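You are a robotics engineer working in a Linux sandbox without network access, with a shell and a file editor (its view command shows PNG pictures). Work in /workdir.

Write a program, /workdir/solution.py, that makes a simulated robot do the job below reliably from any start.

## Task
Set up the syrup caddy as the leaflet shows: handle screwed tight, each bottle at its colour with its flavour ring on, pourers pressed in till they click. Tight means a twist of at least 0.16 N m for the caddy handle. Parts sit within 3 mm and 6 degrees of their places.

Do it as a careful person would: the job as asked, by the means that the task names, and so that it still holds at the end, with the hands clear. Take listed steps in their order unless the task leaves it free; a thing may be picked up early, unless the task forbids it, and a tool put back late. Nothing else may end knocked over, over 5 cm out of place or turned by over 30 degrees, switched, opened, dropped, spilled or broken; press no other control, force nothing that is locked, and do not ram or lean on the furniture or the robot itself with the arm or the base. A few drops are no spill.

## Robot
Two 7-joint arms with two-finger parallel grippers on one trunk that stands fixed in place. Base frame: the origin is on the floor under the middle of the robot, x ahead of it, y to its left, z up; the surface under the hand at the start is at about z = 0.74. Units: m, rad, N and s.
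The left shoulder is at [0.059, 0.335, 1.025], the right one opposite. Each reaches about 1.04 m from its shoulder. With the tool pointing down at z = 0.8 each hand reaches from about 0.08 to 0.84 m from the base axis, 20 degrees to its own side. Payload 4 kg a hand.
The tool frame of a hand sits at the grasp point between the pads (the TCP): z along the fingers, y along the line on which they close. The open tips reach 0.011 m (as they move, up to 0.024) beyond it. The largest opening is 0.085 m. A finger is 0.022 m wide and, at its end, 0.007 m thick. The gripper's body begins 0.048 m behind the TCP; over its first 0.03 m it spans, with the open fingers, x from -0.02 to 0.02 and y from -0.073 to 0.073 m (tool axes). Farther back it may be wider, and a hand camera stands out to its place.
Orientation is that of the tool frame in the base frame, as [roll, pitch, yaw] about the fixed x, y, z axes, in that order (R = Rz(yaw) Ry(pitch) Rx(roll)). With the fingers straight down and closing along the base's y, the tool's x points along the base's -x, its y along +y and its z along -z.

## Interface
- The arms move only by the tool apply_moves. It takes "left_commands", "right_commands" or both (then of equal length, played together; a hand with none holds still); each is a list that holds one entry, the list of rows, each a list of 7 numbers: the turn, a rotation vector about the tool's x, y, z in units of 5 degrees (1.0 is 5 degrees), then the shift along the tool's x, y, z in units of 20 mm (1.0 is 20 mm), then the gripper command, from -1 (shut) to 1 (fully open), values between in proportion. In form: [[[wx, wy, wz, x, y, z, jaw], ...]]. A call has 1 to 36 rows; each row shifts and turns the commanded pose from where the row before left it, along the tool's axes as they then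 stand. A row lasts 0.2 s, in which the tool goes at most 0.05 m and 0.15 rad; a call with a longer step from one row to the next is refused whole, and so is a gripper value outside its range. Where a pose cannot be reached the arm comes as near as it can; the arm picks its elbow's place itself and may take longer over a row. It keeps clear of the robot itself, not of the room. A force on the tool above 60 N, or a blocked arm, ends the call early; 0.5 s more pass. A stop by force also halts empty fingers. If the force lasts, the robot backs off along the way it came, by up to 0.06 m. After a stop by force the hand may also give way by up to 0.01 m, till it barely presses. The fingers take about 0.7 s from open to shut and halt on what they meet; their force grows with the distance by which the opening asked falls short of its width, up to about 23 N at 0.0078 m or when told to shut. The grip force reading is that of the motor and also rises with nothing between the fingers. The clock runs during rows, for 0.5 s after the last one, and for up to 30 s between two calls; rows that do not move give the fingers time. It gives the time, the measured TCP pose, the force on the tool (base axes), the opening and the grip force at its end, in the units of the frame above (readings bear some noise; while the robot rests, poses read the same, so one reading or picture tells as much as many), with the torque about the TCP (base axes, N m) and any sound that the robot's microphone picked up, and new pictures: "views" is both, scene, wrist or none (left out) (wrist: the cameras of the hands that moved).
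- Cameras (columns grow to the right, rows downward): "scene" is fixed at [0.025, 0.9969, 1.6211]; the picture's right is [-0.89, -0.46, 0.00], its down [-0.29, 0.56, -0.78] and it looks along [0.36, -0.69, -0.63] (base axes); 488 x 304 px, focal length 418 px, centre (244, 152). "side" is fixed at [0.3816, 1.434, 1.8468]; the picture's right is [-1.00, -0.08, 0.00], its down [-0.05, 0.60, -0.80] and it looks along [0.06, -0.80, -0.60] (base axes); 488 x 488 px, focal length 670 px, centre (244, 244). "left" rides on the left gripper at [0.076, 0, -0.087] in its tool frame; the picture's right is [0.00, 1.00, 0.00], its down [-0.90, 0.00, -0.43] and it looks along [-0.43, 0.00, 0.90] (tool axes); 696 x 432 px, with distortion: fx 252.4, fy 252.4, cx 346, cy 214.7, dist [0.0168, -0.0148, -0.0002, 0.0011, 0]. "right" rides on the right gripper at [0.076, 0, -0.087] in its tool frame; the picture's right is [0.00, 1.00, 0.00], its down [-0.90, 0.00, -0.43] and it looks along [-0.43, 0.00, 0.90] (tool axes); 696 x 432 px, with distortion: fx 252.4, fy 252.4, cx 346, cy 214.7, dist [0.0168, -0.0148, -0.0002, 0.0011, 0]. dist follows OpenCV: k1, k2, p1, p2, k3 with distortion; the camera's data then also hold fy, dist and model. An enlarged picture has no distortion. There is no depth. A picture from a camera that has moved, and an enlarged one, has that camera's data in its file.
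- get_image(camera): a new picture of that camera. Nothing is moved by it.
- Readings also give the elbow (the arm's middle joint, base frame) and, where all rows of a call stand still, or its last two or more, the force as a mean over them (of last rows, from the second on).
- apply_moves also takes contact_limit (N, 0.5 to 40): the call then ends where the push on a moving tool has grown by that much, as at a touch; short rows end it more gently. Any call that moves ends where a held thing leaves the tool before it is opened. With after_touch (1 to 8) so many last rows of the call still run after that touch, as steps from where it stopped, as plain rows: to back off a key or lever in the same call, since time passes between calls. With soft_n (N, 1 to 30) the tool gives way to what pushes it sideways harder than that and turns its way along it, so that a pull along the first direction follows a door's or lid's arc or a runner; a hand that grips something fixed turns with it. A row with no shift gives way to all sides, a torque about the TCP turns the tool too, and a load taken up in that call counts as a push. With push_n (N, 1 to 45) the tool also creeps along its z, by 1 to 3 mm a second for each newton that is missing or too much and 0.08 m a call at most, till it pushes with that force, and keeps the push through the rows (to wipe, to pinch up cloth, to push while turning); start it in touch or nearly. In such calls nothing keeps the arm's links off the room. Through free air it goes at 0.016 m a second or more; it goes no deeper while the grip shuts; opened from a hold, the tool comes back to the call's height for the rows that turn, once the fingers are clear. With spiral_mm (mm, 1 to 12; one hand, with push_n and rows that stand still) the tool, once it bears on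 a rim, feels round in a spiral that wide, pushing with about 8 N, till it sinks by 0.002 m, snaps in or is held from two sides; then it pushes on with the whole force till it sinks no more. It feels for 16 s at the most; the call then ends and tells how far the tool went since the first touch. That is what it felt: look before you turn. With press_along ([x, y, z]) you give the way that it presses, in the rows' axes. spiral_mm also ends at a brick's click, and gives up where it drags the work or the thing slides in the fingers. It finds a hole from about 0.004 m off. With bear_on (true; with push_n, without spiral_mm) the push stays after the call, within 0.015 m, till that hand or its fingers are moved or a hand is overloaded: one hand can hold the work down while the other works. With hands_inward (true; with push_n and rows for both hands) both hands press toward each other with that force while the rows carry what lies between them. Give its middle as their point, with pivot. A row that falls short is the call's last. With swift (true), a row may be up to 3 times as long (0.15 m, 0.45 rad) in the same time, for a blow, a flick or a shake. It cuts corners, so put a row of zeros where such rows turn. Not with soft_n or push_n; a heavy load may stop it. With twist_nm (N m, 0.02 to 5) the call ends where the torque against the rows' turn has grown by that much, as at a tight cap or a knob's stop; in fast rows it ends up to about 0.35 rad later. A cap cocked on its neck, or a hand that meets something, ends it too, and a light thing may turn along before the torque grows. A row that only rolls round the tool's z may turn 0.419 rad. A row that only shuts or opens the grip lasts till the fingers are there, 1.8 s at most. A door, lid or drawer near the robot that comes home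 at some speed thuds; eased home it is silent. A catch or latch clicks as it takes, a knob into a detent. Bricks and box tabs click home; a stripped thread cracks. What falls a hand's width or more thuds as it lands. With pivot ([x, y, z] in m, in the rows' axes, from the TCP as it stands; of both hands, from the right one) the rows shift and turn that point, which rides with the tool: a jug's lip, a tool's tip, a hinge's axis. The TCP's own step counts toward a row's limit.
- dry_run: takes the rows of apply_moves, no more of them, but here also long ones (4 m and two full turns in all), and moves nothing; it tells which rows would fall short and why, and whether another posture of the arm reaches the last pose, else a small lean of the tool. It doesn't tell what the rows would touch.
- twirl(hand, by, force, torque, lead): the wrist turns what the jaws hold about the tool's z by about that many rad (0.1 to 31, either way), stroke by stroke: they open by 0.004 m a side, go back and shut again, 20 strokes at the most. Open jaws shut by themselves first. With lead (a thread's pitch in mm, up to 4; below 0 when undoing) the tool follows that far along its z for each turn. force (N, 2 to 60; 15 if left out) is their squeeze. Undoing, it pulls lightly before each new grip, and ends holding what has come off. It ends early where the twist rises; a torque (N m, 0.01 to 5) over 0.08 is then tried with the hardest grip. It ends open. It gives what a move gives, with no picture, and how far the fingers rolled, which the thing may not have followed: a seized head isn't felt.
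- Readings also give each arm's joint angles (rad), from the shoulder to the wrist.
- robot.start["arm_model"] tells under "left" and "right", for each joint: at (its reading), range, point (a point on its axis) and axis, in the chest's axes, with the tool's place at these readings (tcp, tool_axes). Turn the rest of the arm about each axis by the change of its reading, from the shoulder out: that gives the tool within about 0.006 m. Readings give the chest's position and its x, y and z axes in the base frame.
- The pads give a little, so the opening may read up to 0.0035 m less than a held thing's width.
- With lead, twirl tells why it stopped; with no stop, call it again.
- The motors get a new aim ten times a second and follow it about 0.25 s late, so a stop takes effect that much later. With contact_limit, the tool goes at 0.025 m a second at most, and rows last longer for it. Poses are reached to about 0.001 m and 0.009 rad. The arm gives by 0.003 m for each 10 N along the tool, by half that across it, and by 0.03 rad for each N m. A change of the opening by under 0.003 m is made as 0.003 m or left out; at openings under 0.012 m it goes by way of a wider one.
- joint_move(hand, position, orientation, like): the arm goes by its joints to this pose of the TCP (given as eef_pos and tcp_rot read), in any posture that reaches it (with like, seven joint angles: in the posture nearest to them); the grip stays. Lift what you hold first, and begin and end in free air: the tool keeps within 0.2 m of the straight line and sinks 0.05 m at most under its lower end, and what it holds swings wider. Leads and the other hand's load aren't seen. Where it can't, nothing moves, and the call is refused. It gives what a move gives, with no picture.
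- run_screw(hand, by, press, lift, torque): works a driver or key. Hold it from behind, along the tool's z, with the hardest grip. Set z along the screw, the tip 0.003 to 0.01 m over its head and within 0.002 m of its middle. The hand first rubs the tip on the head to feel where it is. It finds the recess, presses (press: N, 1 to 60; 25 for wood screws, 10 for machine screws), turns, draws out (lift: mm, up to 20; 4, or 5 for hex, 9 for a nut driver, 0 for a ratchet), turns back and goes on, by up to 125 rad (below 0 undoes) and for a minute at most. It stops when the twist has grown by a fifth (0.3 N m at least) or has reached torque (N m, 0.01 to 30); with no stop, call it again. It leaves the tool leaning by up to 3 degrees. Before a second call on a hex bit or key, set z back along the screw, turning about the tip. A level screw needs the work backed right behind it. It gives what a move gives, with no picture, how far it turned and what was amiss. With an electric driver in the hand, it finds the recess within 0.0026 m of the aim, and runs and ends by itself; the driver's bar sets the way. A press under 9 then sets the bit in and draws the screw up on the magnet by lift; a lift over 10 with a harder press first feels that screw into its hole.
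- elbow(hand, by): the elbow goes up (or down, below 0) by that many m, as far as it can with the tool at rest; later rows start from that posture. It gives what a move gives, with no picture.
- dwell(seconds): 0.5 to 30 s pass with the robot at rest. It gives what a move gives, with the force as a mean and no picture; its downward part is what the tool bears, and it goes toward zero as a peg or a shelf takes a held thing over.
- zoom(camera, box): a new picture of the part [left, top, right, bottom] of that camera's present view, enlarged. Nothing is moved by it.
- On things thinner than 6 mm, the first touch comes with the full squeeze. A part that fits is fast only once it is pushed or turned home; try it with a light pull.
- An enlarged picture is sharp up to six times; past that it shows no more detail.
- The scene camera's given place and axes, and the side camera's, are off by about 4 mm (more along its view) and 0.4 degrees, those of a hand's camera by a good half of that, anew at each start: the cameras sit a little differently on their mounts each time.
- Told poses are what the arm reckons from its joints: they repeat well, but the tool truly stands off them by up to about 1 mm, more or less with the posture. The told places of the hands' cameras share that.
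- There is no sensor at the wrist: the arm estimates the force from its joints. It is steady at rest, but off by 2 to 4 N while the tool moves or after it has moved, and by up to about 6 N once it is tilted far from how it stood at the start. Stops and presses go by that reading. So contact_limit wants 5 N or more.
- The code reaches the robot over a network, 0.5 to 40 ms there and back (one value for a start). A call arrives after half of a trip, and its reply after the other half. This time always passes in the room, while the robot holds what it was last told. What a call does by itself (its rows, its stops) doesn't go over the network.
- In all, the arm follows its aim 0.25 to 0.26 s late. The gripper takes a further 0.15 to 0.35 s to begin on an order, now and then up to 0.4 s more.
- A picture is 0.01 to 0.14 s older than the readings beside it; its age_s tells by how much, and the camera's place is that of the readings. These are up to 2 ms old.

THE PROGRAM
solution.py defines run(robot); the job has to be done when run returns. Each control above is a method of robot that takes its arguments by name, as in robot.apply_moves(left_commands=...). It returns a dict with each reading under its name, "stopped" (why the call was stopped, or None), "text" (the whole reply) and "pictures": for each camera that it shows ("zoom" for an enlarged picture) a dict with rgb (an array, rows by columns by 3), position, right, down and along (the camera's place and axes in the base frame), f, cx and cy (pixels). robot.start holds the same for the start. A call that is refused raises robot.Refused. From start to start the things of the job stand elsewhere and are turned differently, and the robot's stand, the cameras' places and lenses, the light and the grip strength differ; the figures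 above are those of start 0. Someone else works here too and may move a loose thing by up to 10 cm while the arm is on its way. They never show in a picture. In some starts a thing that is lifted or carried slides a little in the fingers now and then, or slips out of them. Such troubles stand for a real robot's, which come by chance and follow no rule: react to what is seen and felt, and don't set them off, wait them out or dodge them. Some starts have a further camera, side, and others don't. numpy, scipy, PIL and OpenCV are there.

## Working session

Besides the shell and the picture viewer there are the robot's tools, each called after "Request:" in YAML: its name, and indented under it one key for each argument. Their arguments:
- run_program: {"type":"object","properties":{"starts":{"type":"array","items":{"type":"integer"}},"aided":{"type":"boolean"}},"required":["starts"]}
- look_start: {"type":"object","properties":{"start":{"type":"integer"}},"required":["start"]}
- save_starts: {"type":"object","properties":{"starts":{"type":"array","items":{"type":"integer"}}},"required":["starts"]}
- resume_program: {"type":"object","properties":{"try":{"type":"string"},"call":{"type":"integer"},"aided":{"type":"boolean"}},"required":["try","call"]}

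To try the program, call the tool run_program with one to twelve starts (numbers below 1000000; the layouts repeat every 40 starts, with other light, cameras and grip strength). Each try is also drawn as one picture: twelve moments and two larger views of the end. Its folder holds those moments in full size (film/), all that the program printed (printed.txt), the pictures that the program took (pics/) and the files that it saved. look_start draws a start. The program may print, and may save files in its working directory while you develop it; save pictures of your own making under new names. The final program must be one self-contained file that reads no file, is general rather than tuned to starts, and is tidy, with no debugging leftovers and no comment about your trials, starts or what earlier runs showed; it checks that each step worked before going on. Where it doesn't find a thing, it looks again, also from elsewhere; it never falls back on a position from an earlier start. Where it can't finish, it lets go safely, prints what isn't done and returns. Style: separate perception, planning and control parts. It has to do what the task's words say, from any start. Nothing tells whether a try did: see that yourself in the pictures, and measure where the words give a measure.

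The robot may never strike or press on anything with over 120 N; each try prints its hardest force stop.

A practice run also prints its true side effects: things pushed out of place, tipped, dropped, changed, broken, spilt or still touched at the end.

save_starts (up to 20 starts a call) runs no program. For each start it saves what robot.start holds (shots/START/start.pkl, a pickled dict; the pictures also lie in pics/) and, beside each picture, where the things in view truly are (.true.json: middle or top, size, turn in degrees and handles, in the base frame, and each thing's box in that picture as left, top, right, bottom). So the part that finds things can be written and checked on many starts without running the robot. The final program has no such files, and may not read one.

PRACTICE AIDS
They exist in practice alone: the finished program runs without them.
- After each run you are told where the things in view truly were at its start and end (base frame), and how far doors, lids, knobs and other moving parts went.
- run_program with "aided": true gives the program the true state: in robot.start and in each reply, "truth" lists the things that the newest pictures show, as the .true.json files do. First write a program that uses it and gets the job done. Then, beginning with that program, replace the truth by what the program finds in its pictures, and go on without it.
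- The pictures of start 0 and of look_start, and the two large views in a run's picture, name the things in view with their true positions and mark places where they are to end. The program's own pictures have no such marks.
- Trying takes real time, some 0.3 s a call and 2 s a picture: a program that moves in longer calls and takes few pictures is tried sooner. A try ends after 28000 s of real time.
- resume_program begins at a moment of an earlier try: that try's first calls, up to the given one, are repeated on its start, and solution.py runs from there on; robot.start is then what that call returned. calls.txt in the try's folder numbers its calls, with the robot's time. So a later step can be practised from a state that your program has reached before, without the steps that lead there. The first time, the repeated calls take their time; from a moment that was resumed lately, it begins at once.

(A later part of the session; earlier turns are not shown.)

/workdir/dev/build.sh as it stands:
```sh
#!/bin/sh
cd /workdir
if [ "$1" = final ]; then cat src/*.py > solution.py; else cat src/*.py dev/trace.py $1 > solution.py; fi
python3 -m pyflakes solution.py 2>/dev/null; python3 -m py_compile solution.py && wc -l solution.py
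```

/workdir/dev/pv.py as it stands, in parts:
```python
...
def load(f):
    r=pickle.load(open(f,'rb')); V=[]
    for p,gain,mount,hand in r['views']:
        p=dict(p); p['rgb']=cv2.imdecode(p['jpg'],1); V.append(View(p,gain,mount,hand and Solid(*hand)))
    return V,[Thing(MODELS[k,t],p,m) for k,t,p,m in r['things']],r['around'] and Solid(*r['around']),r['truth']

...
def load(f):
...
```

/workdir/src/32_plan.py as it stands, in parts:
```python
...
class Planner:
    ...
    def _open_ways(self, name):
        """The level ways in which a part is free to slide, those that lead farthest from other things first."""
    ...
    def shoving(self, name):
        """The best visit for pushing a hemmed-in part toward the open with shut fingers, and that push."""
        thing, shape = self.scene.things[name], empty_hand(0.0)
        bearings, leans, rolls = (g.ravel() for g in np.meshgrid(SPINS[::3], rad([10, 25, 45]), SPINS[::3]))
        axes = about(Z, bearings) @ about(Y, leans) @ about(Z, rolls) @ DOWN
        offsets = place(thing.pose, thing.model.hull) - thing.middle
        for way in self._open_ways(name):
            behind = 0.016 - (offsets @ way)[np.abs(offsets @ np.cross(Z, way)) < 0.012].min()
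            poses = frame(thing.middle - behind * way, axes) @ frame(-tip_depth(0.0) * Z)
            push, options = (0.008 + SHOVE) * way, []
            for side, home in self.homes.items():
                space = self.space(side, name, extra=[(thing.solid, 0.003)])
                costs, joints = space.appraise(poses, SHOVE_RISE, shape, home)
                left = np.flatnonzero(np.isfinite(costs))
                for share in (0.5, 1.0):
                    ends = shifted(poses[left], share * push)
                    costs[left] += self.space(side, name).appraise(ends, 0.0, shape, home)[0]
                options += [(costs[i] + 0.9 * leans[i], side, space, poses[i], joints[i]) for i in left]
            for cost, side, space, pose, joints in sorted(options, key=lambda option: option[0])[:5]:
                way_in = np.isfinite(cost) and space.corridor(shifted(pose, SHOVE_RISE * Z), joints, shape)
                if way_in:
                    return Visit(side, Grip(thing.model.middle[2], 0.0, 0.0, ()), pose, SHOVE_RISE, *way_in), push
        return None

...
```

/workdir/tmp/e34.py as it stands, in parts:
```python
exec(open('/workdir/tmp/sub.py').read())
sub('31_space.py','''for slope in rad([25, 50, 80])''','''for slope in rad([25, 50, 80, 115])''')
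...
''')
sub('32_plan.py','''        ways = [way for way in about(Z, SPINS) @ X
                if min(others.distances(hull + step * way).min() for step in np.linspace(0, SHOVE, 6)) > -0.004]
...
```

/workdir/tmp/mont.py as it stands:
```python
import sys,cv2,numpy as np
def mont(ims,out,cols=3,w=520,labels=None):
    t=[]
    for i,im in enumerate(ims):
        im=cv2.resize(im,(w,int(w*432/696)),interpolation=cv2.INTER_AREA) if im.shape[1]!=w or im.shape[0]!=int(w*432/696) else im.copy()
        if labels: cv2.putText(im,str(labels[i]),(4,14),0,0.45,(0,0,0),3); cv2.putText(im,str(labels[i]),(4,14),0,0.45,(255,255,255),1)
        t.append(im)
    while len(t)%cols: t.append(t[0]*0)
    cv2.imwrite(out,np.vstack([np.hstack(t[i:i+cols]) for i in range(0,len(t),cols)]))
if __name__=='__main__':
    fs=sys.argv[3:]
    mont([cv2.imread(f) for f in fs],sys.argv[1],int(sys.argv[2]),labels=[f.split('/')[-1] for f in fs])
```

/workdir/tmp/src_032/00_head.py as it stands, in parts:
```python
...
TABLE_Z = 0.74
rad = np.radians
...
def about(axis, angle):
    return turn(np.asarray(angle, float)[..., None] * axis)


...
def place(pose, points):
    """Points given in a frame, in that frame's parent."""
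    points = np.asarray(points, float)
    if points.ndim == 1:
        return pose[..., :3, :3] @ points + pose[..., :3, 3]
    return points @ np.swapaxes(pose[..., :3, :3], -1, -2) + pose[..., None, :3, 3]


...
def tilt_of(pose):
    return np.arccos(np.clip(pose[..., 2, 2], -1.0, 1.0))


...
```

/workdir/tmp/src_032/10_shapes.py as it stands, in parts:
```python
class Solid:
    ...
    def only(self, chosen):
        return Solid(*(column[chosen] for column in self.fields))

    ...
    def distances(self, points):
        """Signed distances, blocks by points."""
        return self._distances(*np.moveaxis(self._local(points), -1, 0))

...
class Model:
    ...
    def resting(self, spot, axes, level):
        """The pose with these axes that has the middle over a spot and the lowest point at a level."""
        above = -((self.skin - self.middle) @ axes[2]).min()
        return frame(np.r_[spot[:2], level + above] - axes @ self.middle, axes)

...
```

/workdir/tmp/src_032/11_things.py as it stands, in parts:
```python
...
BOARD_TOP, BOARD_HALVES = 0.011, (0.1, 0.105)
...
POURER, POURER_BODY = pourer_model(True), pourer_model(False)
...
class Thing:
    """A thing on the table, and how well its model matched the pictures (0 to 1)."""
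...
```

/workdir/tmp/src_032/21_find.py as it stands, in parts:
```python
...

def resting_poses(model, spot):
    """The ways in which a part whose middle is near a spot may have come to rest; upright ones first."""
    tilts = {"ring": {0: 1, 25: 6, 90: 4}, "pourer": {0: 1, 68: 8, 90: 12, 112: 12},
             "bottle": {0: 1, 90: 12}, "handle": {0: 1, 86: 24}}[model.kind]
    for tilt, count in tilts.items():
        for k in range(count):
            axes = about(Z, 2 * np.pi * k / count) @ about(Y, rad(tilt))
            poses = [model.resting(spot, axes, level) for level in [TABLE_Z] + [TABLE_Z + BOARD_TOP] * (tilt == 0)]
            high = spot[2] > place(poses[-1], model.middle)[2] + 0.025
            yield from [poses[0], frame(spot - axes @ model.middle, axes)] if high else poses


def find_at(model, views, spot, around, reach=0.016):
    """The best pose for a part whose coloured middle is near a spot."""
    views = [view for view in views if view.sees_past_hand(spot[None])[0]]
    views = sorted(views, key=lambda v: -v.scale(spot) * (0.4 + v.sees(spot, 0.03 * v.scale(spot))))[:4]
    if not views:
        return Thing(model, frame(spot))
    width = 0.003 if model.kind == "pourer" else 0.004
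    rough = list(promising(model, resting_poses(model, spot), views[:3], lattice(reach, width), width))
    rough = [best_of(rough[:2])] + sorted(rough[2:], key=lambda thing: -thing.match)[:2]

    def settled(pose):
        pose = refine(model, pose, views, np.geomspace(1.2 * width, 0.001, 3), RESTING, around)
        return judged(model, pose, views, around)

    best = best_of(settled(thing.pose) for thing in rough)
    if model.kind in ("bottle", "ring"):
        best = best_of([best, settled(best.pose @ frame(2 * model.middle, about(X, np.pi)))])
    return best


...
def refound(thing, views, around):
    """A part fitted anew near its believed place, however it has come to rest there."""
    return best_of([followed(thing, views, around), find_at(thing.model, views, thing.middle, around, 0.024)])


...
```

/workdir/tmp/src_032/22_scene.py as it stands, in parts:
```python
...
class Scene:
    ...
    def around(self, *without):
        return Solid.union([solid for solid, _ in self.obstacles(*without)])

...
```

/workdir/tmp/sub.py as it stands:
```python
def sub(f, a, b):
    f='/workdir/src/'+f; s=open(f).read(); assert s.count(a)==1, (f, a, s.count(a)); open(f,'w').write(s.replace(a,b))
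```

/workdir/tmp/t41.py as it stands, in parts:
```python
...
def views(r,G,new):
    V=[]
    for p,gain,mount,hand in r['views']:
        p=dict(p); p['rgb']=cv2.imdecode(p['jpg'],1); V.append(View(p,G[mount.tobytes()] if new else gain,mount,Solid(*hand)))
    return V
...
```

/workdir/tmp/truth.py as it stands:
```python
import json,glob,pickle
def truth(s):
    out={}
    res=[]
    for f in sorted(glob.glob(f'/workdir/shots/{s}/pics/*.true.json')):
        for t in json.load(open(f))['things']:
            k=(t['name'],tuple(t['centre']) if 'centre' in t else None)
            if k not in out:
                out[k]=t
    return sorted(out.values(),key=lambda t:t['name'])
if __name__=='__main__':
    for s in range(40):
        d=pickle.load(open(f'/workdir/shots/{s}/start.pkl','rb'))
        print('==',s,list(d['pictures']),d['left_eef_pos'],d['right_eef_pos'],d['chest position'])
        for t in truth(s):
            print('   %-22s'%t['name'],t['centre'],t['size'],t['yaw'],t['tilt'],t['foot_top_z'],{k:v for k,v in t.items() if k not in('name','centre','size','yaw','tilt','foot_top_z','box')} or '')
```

```bash
cd /workdir; grep -n -E "^ *[0-9.]+ #(49|50|51|52|53|54|55|56)[0-9] " runs/032_start60/log.txt | cut -c1-260 | head -80
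```

```text
432:1177.6 #494   = _close_look pourer 1 pourer/bla m0.95 [ 0.744  -0.3062  0.7877] t0 h-86 ERR[-1.   0.8  0.7] t0 y-86 
433:1177.6 #494   = transfer right h0.022 at [ 0.744 -0.306  0.795] lean 0 cam+0.0 out [0.    0.    0.076] -> caddy [ 0.637 -0.039  0.861] 
434:1177.6 #494   > pick pourer 1
435:1191.3 #496    = route 2 legs 
436:1197.0 #499    = followed pourer/bla m0.91 [ 0.748  -0.307   0.7877] t0 h-86 ERR[3.  0.  0.7] t0 y-86 d[ 4.  -0.9  0. ] 
437:1201.6 #501    . apply r {'contact_limit': 7} [ 0.7479 -0.3071  0.7949] F [0.9, -0.7, -1.0] Tz 0.19 w 0.0422 0.0 
438:1205.3 #504    = fit_held pourer/bla m0.78 [ 0.7485 -0.3089  0.8628] t0 h-87 ERR[3.5 0.1 0.8] t1 y-86 d[0.1 2.1 0.3] 0.4deg 
439:1205.3 #504   = placing right h0.022 at [ 0.635 -0.04   0.905] lean 0 cam+0.0 out [-0.008 -0.008  0.056] 
440:1212.3 #507   DROP pourer 1
441:1213.6 #508   . apply r  [ 0.5676 -0.0849  1.0115] F [-1.1, -0.3, -3.3] Tz -0.02 w 0.0399 0.1 heard: thud
442:1214.9 #509   !! TROUBLE in _advance the pourer 1 slipped out of the fingers
443:1214.9 #509  > make_safe 
444:1214.9 #509   > set_down 
445:1216.4 #510   > set_down 
446:1216.4 #510  > _advance =================== pourer lemon
447:1223.0 #514   = refound pourer/bla m0.13 [ 0.5943 -0.0598  0.7884] t5 h0 ERR[ -0.7 -20.8  17.4] t111 y176 
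448:1223.0 #514   = _close_look pourer 1 pourer/bla m0.13 [ 0.5943 -0.0598  0.7884] t5 h0 ERR[ -0.7 -20.8  17.4] t111 y176 
449:1223.0 #514   > look_round [ 0.5697 -0.0842  0.77  ]
450:1229.3 #518    = followed caddy/lab m0.77 [0.63   0.0034 0.7636] t0 h-0 ERR[0.  3.4 1.6] t0 y0 d[ 0.1  2.3 -0.3] 
451:1229.3 #518    = followed board/woo m0.83 [0.6705 0.276  0.7394] t0 h-6 d[ 0.8 -1.5 -0. ] 
452:1229.3 #518    = followed board/woo m0.85 [ 0.645  -0.3035  0.7394] t0 h-17 d[-0.6  1.5 -0.2] 
453:1229.3 #518   = _leads pourer 1 0.22 [ 0.607 -0.051  0.756] t114 (1.6s)
454:1238.7 #522   = refound pourer/bla m0.27 [ 0.6069 -0.034   0.7509] t109 h112 ERR[ 11.9   5.  -20.1] t111 y176 
455:1242.0 #524   = refound pourer/bla m0.21 [ 0.6062 -0.0336  0.752 ] t106 h112 ERR[ 11.2   5.4 -19. ] t111 y176 
456:1242.0 #524   = _close_look pourer 1 pourer/bla m0.21 [ 0.6062 -0.0336  0.752 ] t106 h112 ERR[ 11.2   5.4 -19. ] t111 y176 (1.6s)
457:1242.0 #524   > _survey 
458:1280.1 #550    = followed caddy/lab m0.75 [0.6306 0.001  0.7636] t0 h-0 ERR[0.6 1.  1.6] t0 y0 d[ 0.5 -2.3 -0.1] 
459:1280.1 #550   = _survey 12 (1.9s)
460:1280.1 #550   = _leads pourer 1 0.38 [0.606 0.64  0.754] t112 ; 0.28 [ 0.601 -0.052  0.776] t4 ; 0.24 [0.62  0.099 0.755] t91 (4.1s)
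461:1301.6 #555   = refound pourer/bla m0.24 [0.628  0.6282 0.7605] t70 h-45 ERR[  -9.   588.2 -134.5] t0 y-1 
462:1304.2 #557   = refound pourer/bla m0.17 [0.5817 0.6551 0.7515] t105 h-156 ERR[ -55.3  615.1 -143.5] t0 y-1 
463:1304.2 #557   = _close_look pourer 1 pourer/bla m0.17 [0.5817 0.6551 0.7515] t105 h-156 ERR[ -55.3  615.1 -143.5] t0 y-1 (1.3s)
464:1304.2 #557   = route 2 legs 
465:1326.5 #562   = refound pourer/bla m0.20 [ 0.6052 -0.0576  0.7899] t6 h0 ERR[ 10.2 -18.6  18.9] t111 y176 
466:1332.4 #564   = refound pourer/bla m0.33 [ 0.6008 -0.0531  0.7905] t6 h-0 ERR[  5.8 -14.1  19.5] t111 y176 
467:1332.4 #564   = _close_look pourer 1 pourer/bla m0.33 [ 0.6008 -0.0531  0.7905] t6 h-0 ERR[  5.8 -14.1  19.5] t111 y176 (1.7s)
468:1332.4 #564   = route 2 legs 
469:1344.5 #569   = refound pourer/bla m0.18 [0.6389 0.073  0.7504] t112 h-60 ERR[ 43.9 112.  -20.6] t111 y176 
470:1344.5 #569   = _close_look pourer 1 pourer/bla m0.18 [0.6389 0.073  0.7504] t112 h-60 ERR[ 43.9 112.  -20.6] t111 y176 
471:1344.5 #569   > _survey 
```

```bash
cd /workdir; cp -r src tmp/src_e34; cat > tmp/e35.py <<'EOF'
exec(open('/workdir/tmp/sub.py').read())
sub('21_find.py', '''def resting_poses(model, spot):
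    """The ways in which a part whose middle is near a spot may have come to rest; upright ones first."""
    tilts = {"ring": {0: 1, 25: 6, 90: 4}, "pourer": {0: 1, 68: 8, 90: 12, 112: 12},
             "bottle": {0: 1, 90: 12}, "handle": {0: 1, 86: 24}}[model.kind]
    for tilt, count in tilts.items():
        for k in range(count):
            axes = about(Z, 2 * np.pi * k / count) @ about(Y, rad(tilt))
            poses = [model.resting(spot, axes, level) for level in [TABLE_Z] + [TABLE_Z + BOARD_TOP] * (tilt == 0)]
''', '''def plank_tops(spot, around):
    """The heights of the wooden planks, of the boards or of the caddy, that lie under a spot or next to it."""
    planks = around.only(around.paints == "wood")
    near = planks.distances(np.array([[*spot[:2], TABLE_Z]]))[:, 0] < 0.015
    return list(planks.centres[near, 2] + planks.sizes[near, 2])


def resting_poses(model, spot, around):
    """The ways in which a part whose middle is near a spot may have come to rest; the two upright ones first."""
    tilts = {"ring": {0: 1, 25: 6, 90: 4}, "pourer": {0: 1, 68: 8, 90: 12, 112: 12},
             "bottle": {0: 1, 90: 12}, "handle": {0: 1, 86: 24}}[model.kind]
    raised = plank_tops(spot, around)
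    for tilt, count in tilts.items():
        levels = [TABLE_Z, *raised] if tilt else [TABLE_Z, max(raised, default=TABLE_Z + BOARD_TOP)]
        for k in range(count):
            axes = about(Z, 2 * np.pi * k / count) @ about(Y, rad(tilt))
            poses = [model.resting(spot, axes, level) for level in levels]
''')
sub('21_find.py', "resting_poses(model, spot), views[:3]", "resting_poses(model, spot, around), views[:3]")
EOF
python3 tmp/e35.py
cat > tmp/t70.py <<'EOF'
exec(open('/workdir/dev/pv.py').read())
for n in (514,522,524,562,564):
    V,T,A,tr=load(f'/workdir/runs/032_start60/fits/{n}_refound.pkl')
    t=time.time(); r=refound(Thing(POURER_BODY,T[0].pose),V,A)
    print(n,'prior',T[0].middle,'old',T[1].match.round(2),'new',round(r.match,2),place(r.pose,0.036*Z),np.degrees(tilt_of(r.pose)).round(),round(time.time()-t,1))
print([ (t['centre'],t['tilt']) for t in tr if t['name']=='pourer'])
EOF
export OMP_NUM_THREADS=1 OPENBLAS_NUM_THREADS=1; python3 tmp/t70.py
```

```text
514 prior [ 0.5697 -0.0842  0.762 ] old 0.13 new 0.12 [ 0.5941 -0.0599  0.7883] 5.0 0.5
522 prior [ 0.6075 -0.0515  0.7561] old 0.27 new 0.51 [ 0.6002 -0.0368  0.77  ] 110.0 0.7
524 prior [ 0.6119 -0.0463  0.7554] old 0.21 new 0.51 [ 0.6007 -0.0368  0.7704] 109.0 1.1
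562 prior [ 0.6008 -0.0519  0.776 ] old 0.2 new 0.78 [ 0.594  -0.0392  0.7724] 111.0 0.7
564 prior [ 0.6038 -0.0579  0.776 ] old 0.33 new 0.79 [ 0.5939 -0.0389  0.773 ] 111.0 1.1
[([0.637, 0.04, 0.895], 0), ([0.595, -0.039, 0.771], 111), ([0.824, -0.302, 0.776], 0), ([0.809, -0.366, 0.776], 0)]
```

```bash
cd /workdir; cat > tmp/t71.py <<'EOF'
exec(open('/workdir/dev/pv.py').read())
import random
fs=sorted(glob.glob('/workdir/runs/030_*/fits/*refound.pkl')+glob.glob('/workdir/runs/032_*/fits/*refound.pkl')); random.seed(1); random.shuffle(fs)
real=plank_tops; t0=time.time(); n=0; tt=[0,0]
for f in fs:
    if time.time()-t0>500: break
    V,T,A,tr=load(f); m=POURER_BODY if T[0].model is POURER else T[0].model
    if not real(T[0].middle,A): continue
    n+=1; res=[]
    for k,fn in enumerate((lambda s,a:[],real)):
        plank_tops=fn; t=time.time(); res.append(refound(Thing(m,T[0].pose),V,A)); tt[k]+=time.time()-t
    a,b=res
    if np.linalg.norm(a.middle-b.middle)>0.002 or abs(a.match-b.match)>0.06:
        name={'handle':'caddy handle','bottle':m.tone+' syrup bottle','ring':m.tone+' flavour ring','pourer':'pourer'}[m.kind]
        H={'handle':0.08,'bottle':0.058,'ring':0.0075,'pourer':0.036}[m.kind]
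        e=[min([np.linalg.norm(place(r.pose,H*Z)-t['centre']) for t in tr if t['name']==name] or [9])*1e3 for r in res]
        print(f[14:],m.kind,'old %.2f t%.0f e%.0f new %.2f t%.0f e%.0f'%(a.match,np.degrees(tilt_of(a.pose)),e[0],b.match,np.degrees(tilt_of(b.pose)),e[1]),flush=True)
print(n,tt)
EOF
export OMP_NUM_THREADS=1 OPENBLAS_NUM_THREADS=1; python3 tmp/t71.py
```

```text
032_start57/fits/460_refound.pkl pourer old 0.61 t6 e5 new 0.86 t1 e2
032_start60/fits/787_refound.pkl pourer old 0.26 t111 e26 new 0.65 t114 e3
030_start79/fits/295_refound.pkl ring old 0.02 t81 e125 new 0.01 t88 e54
032_start45/fits/434_refound.pkl pourer old 0.05 t90 e332 new 0.28 t3 e312
032_start60/fits/918_refound.pkl pourer old 0.18 t112 e127 new 0.34 t2 e101
032_start60/fits/827_refound.pkl pourer old 0.22 t112 e132 new 0.24 t4 e97
032_start45/fits/893_refound.pkl pourer old 0.13 t90 e141 new 0.29 t5 e99
032_start59/fits/247_refound.pkl ring old 0.20 t90 e155 new 0.24 t180 e159
032_start54/fits/882_refound.pkl pourer old 0.02 t2 e58 new 0.09 t106 e63
032_start60/fits/598_refound.pkl pourer old 0.25 t115 e24 new 0.51 t112 e2
032_start60/fits/789_refound.pkl pourer old 0.20 t112 e26 new 0.58 t109 e3
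032_start60/fits/836_refound.pkl pourer old 0.33 t112 e22 new 0.57 t110 e5
032_start45/fits/616_refound.pkl pourer old 0.11 t0 e120 new 0.40 t2 e112
032_start45/fits/645_refound.pkl pourer old 0.36 t5 e13 new 0.92 t0 e2
032_start60/fits/830_refound.pkl pourer old 0.30 t91 e120 new 0.24 t2 e99
032_start60/fits/264_refound.pkl ring old 0.18 t28 e144 new 0.26 t1 e175
032_start60/fits/909_refound.pkl pourer old 0.25 t113 e25 new 0.78 t111 e2
032_start62/fits/650_refound.pkl pourer old 0.06 t1 e97 new 0.02 t112 e73
032_start57/fits/224_refound.pkl ring old 0.06 t90 e131 new 0.06 t92 e130
032_start54/fits/689_refound.pkl pourer old 0.21 t110 e49 new 0.12 t87 e56
032_start61/fits/574_refound.pkl pourer old 0.01 t67 e150 new 0.02 t5 e122
032_start46/fits/303_refound.pkl ring old 0.29 t25 e111 new 0.33 t146 e99
032_start60/fits/569_refound.pkl pourer old 0.19 t112 e121 new 0.25 t2 e112
032_start63/fits/535_refound.pkl pourer old 0.51 t104 e7 new 0.85 t90 e1
032_start57/fits/458_refound.pkl pourer old 0.59 t1 e7 new 0.85 t1 e2
032_start45/fits/647_refound.pkl pourer old 0.35 t1 e11 new 0.89 t0 e2
032_start60/fits/524_refound.pkl pourer old 0.24 t105 e23 new 0.51 t109 e6
032_start65/fits/352_refound.pkl ring old 0.20 t23 e78 new 0.28 t27 e69
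032_start60/fits/335_refound.pkl ring old 0.06 t90 e46 new 0.03 t87 e51
032_start45/fits/657_refound.pkl pourer old 0.31 t4 e11 new 0.89 t0 e2
032_start60/fits/522_refound.pkl pourer old 0.26 t108 e23 new 0.51 t110 e6
032_start60/fits/564_refound.pkl pourer old 0.26 t1 e23 new 0.79 t111 e2
032_start60/fits/839_refound.pkl pourer old 0.25 t112 e22 new 0.60 t113 e3
032_start60/fits/863_refound.pkl pourer old 0.22 t2 e86 new 0.24 t2 e89
032_start60/fits/562_refound.pkl pourer old 0.22 t6 e28 new 0.78 t111 e2
032_start45/fits/841_refound.pkl pourer old 0.11 t0 e109 new 0.31 t2 e100
032_start61/fits/330_refound.pkl pourer old 0.06 t108 e112 new 0.06 t116 e111
032_start60/fits/871_refound.pkl pourer old 0.25 t109 e26 new 0.63 t111 e3
032_start45/fits/922_refound.pkl pourer old 0.02 t87 e87 new 0.03 t5 e92
032_start47/fits/478_refound.pkl pourer old 0.02 t2 e153 new 0.09 t115 e156
032_start63/fits/533_refound.pkl pourer old 0.45 t109 e10 new 0.85 t90 e1
032_start60/fits/912_refound.pkl pourer old 0.22 t112 e24 new 0.75 t111 e2
032_start57/fits/357_refound.pkl ring old 0.73 t179 e3 new 0.90 t1 e2
032_start60/fits/948_refound.pkl pourer old 0.06 t2 e89 new 0.31 t4 e93
032_start60/fits/958_refound.pkl pourer old 0.29 t111 e20 new 0.81 t111 e2
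032_start59/fits/207_refound.pkl ring old 0.10 t90 e35 new 0.09 t175 e33
032_start65/fits/558_refound.pkl pourer old 0.01 t95 e125 new 0.06 t5 e104
032_start60/fits/774_refound.pkl pourer old 0.14 t112 e121 new 0.29 t1 e100
032_start61/fits/492_refound.pkl pourer old 0.11 t0 e121 new 0.21 t5 e114
032_start60/fits/743_refound.pkl pourer old 0.15 t116 e27 new 0.51 t114 e2
032_start60/fits/600_refound.pkl pourer old 0.25 t116 e41 new 0.55 t111 e5
032_start57/fits/628_refound.pkl pourer old 0.10 t3 e48 new 0.29 t78 e38
032_start45/fits/580_refound.pkl pourer old 0.06 t2 e120 new 0.40 t3 e112
032_start60/fits/960_refound.pkl pourer old 0.25 t111 e19 new 0.64 t109 e2
032_start45/fits/655_refound.pkl pourer old 0.44 t3 e10 new 0.90 t0 e1
032_start45/fits/541_refound.pkl pourer old 0.02 t87 e101 new 0.01 t88 e109
032_start54/fits/890_refound.pkl pourer old 0.45 t118 e11 new 0.83 t114 e4
032_start62/fits/791_refound.pkl pourer old 0.01 t71 e152 new 0.02 t3 e122
488 [255.2746503353119, 237.22771978378296]
```

```bash
cd /workdir; cat > tmp/e36.py <<'EOF'
exec(open('/workdir/tmp/sub.py').read())
sub('32_plan.py', '''        offsets = place(thing.pose, thing.model.hull) - thing.middle
        for way in self._open_ways(name):
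            behind = 0.016 - (offsets @ way)[np.abs(offsets @ np.cross(Z, way)) < 0.012].min()
''', '''        offsets = place(thing.pose, thing.model.hull) - thing.middle
        for way in self._open_ways(name):
            in_line = (np.abs(offsets @ np.cross(Z, way)) < 0.012) & (offsets[:, 2] > -0.004)
            behind = 0.016 - (offsets[in_line] @ way).min()
''')
EOF
python3 tmp/e36.py; awk 'length>120' src/*.py; cat tmp/t64.py; cat dev/drops.py
```

```text
exec(open('/workdir/dev/lay.py').read())
def fill(sc):
    for f in FLAVOURS:
        for k in ('bottle','ring'): sc.things[f+' '+k]=Thing(PARTS[f+' '+k],sc.socket(k,f).pose)
    sc.things['handle']=Thing(HANDLE,sc.socket('handle').pose)
    for p,f in zip(('pourer 1','pourer 2'),('mint','lemon')): sc.things[p]=Thing(POURER,sc.socket('pourer',f).pose)
H=pickle.load(open('/workdir/tmp/hemmed2.pkl','rb'))+pickle.load(open('/workdir/tmp/hemmed.pkl','rb'))
V,T,A,tr=load('/workdir/runs/030_start41/fits/410_refound.pkl'); H=[(1,'pourer 4',T[1].pose)]+H
for s,n,p in H:
    sc,pl=layout(s); fill(sc); cad=sc.things['caddy']; m=PARTS[n]; t=sc.things[n]=Thing(m,p); o=[]; t0=time.time()
    head='%d %s %s t%.0f h%.0f'%(s,n,place(inverse(cad.pose),t.middle).round(3),np.degrees(tilt_of(p)),np.degrees(heading_of(p[:3,2])))
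    for k in range(4):
        r=pl.shoving(n)
        if not r: o.append('NONE(%d ways)'%len(pl._open_ways(n))); break
        o.append('%s way%.0f lean%.0f'%(r[0].side[0],np.degrees(heading_of(r[1])),180-np.degrees(tilt_of(r[0].pose))))
        t.pose=shifted(t.pose,SHOVE*unit(r[1]))
        if pl.transfer(n,pl.free_spots(n,t.middle,m is POURER)) or (m is not POURER and pl.transfer(n,pl.free_spots(n,t.middle,True))): o.append('FREE'); break
    print(head,'|',' > '.join(o),'%.0fs'%(time.time()-t0),flush=True)
MAX_T, MAX_TROUBLES = 3600, 40
_put = Handler.put; _dropped = set(); _rng = []
def _putdrop(self, hand, find_socket):
    if not _rng: _rng.append(np.random.default_rng(int(abs(self.scene.origin[1]) * 1e7)))
    r, load = _rng[0], hand.load
    if load.model.kind in ('ring', 'pourer') and find_socket().depth and load.name not in _dropped:
        _dropped.add(load.name)
        if r.random() < (0.85 if load.model.kind == 'pourer' else 0.4):
            visit = self.planner.placing(hand.side, load, find_socket(), hand.joints)
            if visit:
                self.mover.go(hand, visit.outer, visit.joints)
                hand.slide(shifted(hand.pose, 0.05 * Z))
                hand.push(shifted(hand.pose, np.array([r.choice([-1, 1]) * r.uniform(0.035, 0.075), r.uniform(-0.06, 0.06), 0])), 0.02)
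                log('DROP', load.name); hand.set_opening(hand.width + 0.015); hand.set_opening(0.0); self.check_hold(hand)
    return _put(self, hand, find_socket)
Handler.put = _putdrop
```

```bash
cd /workdir; ls runs | awk -F'_start' '{a[$1]=a[$1]" "$2} END {for (k in a) print k, a[k]}' | sort | tail -16; dev/build.sh
```

```text
017  19
018  1 25 26
019  0 1 11 2 28 37 8 9
020  10 12 13 14 15 16 18 20 3 4 5 7
021  12
022  12
023  12
024  6
025  6
026  6
027  21 22 24 27 29 30 31 32 33 34 35 36
028  30
029  108 109 112 17 23 24 38 70 82 88 89 91
030  112 41 43 44 52 55 56 71 76 79 93 98
031  41
032  45 46 47 50 54 57 59 60 61 62 63 65
2477 solution.py
```

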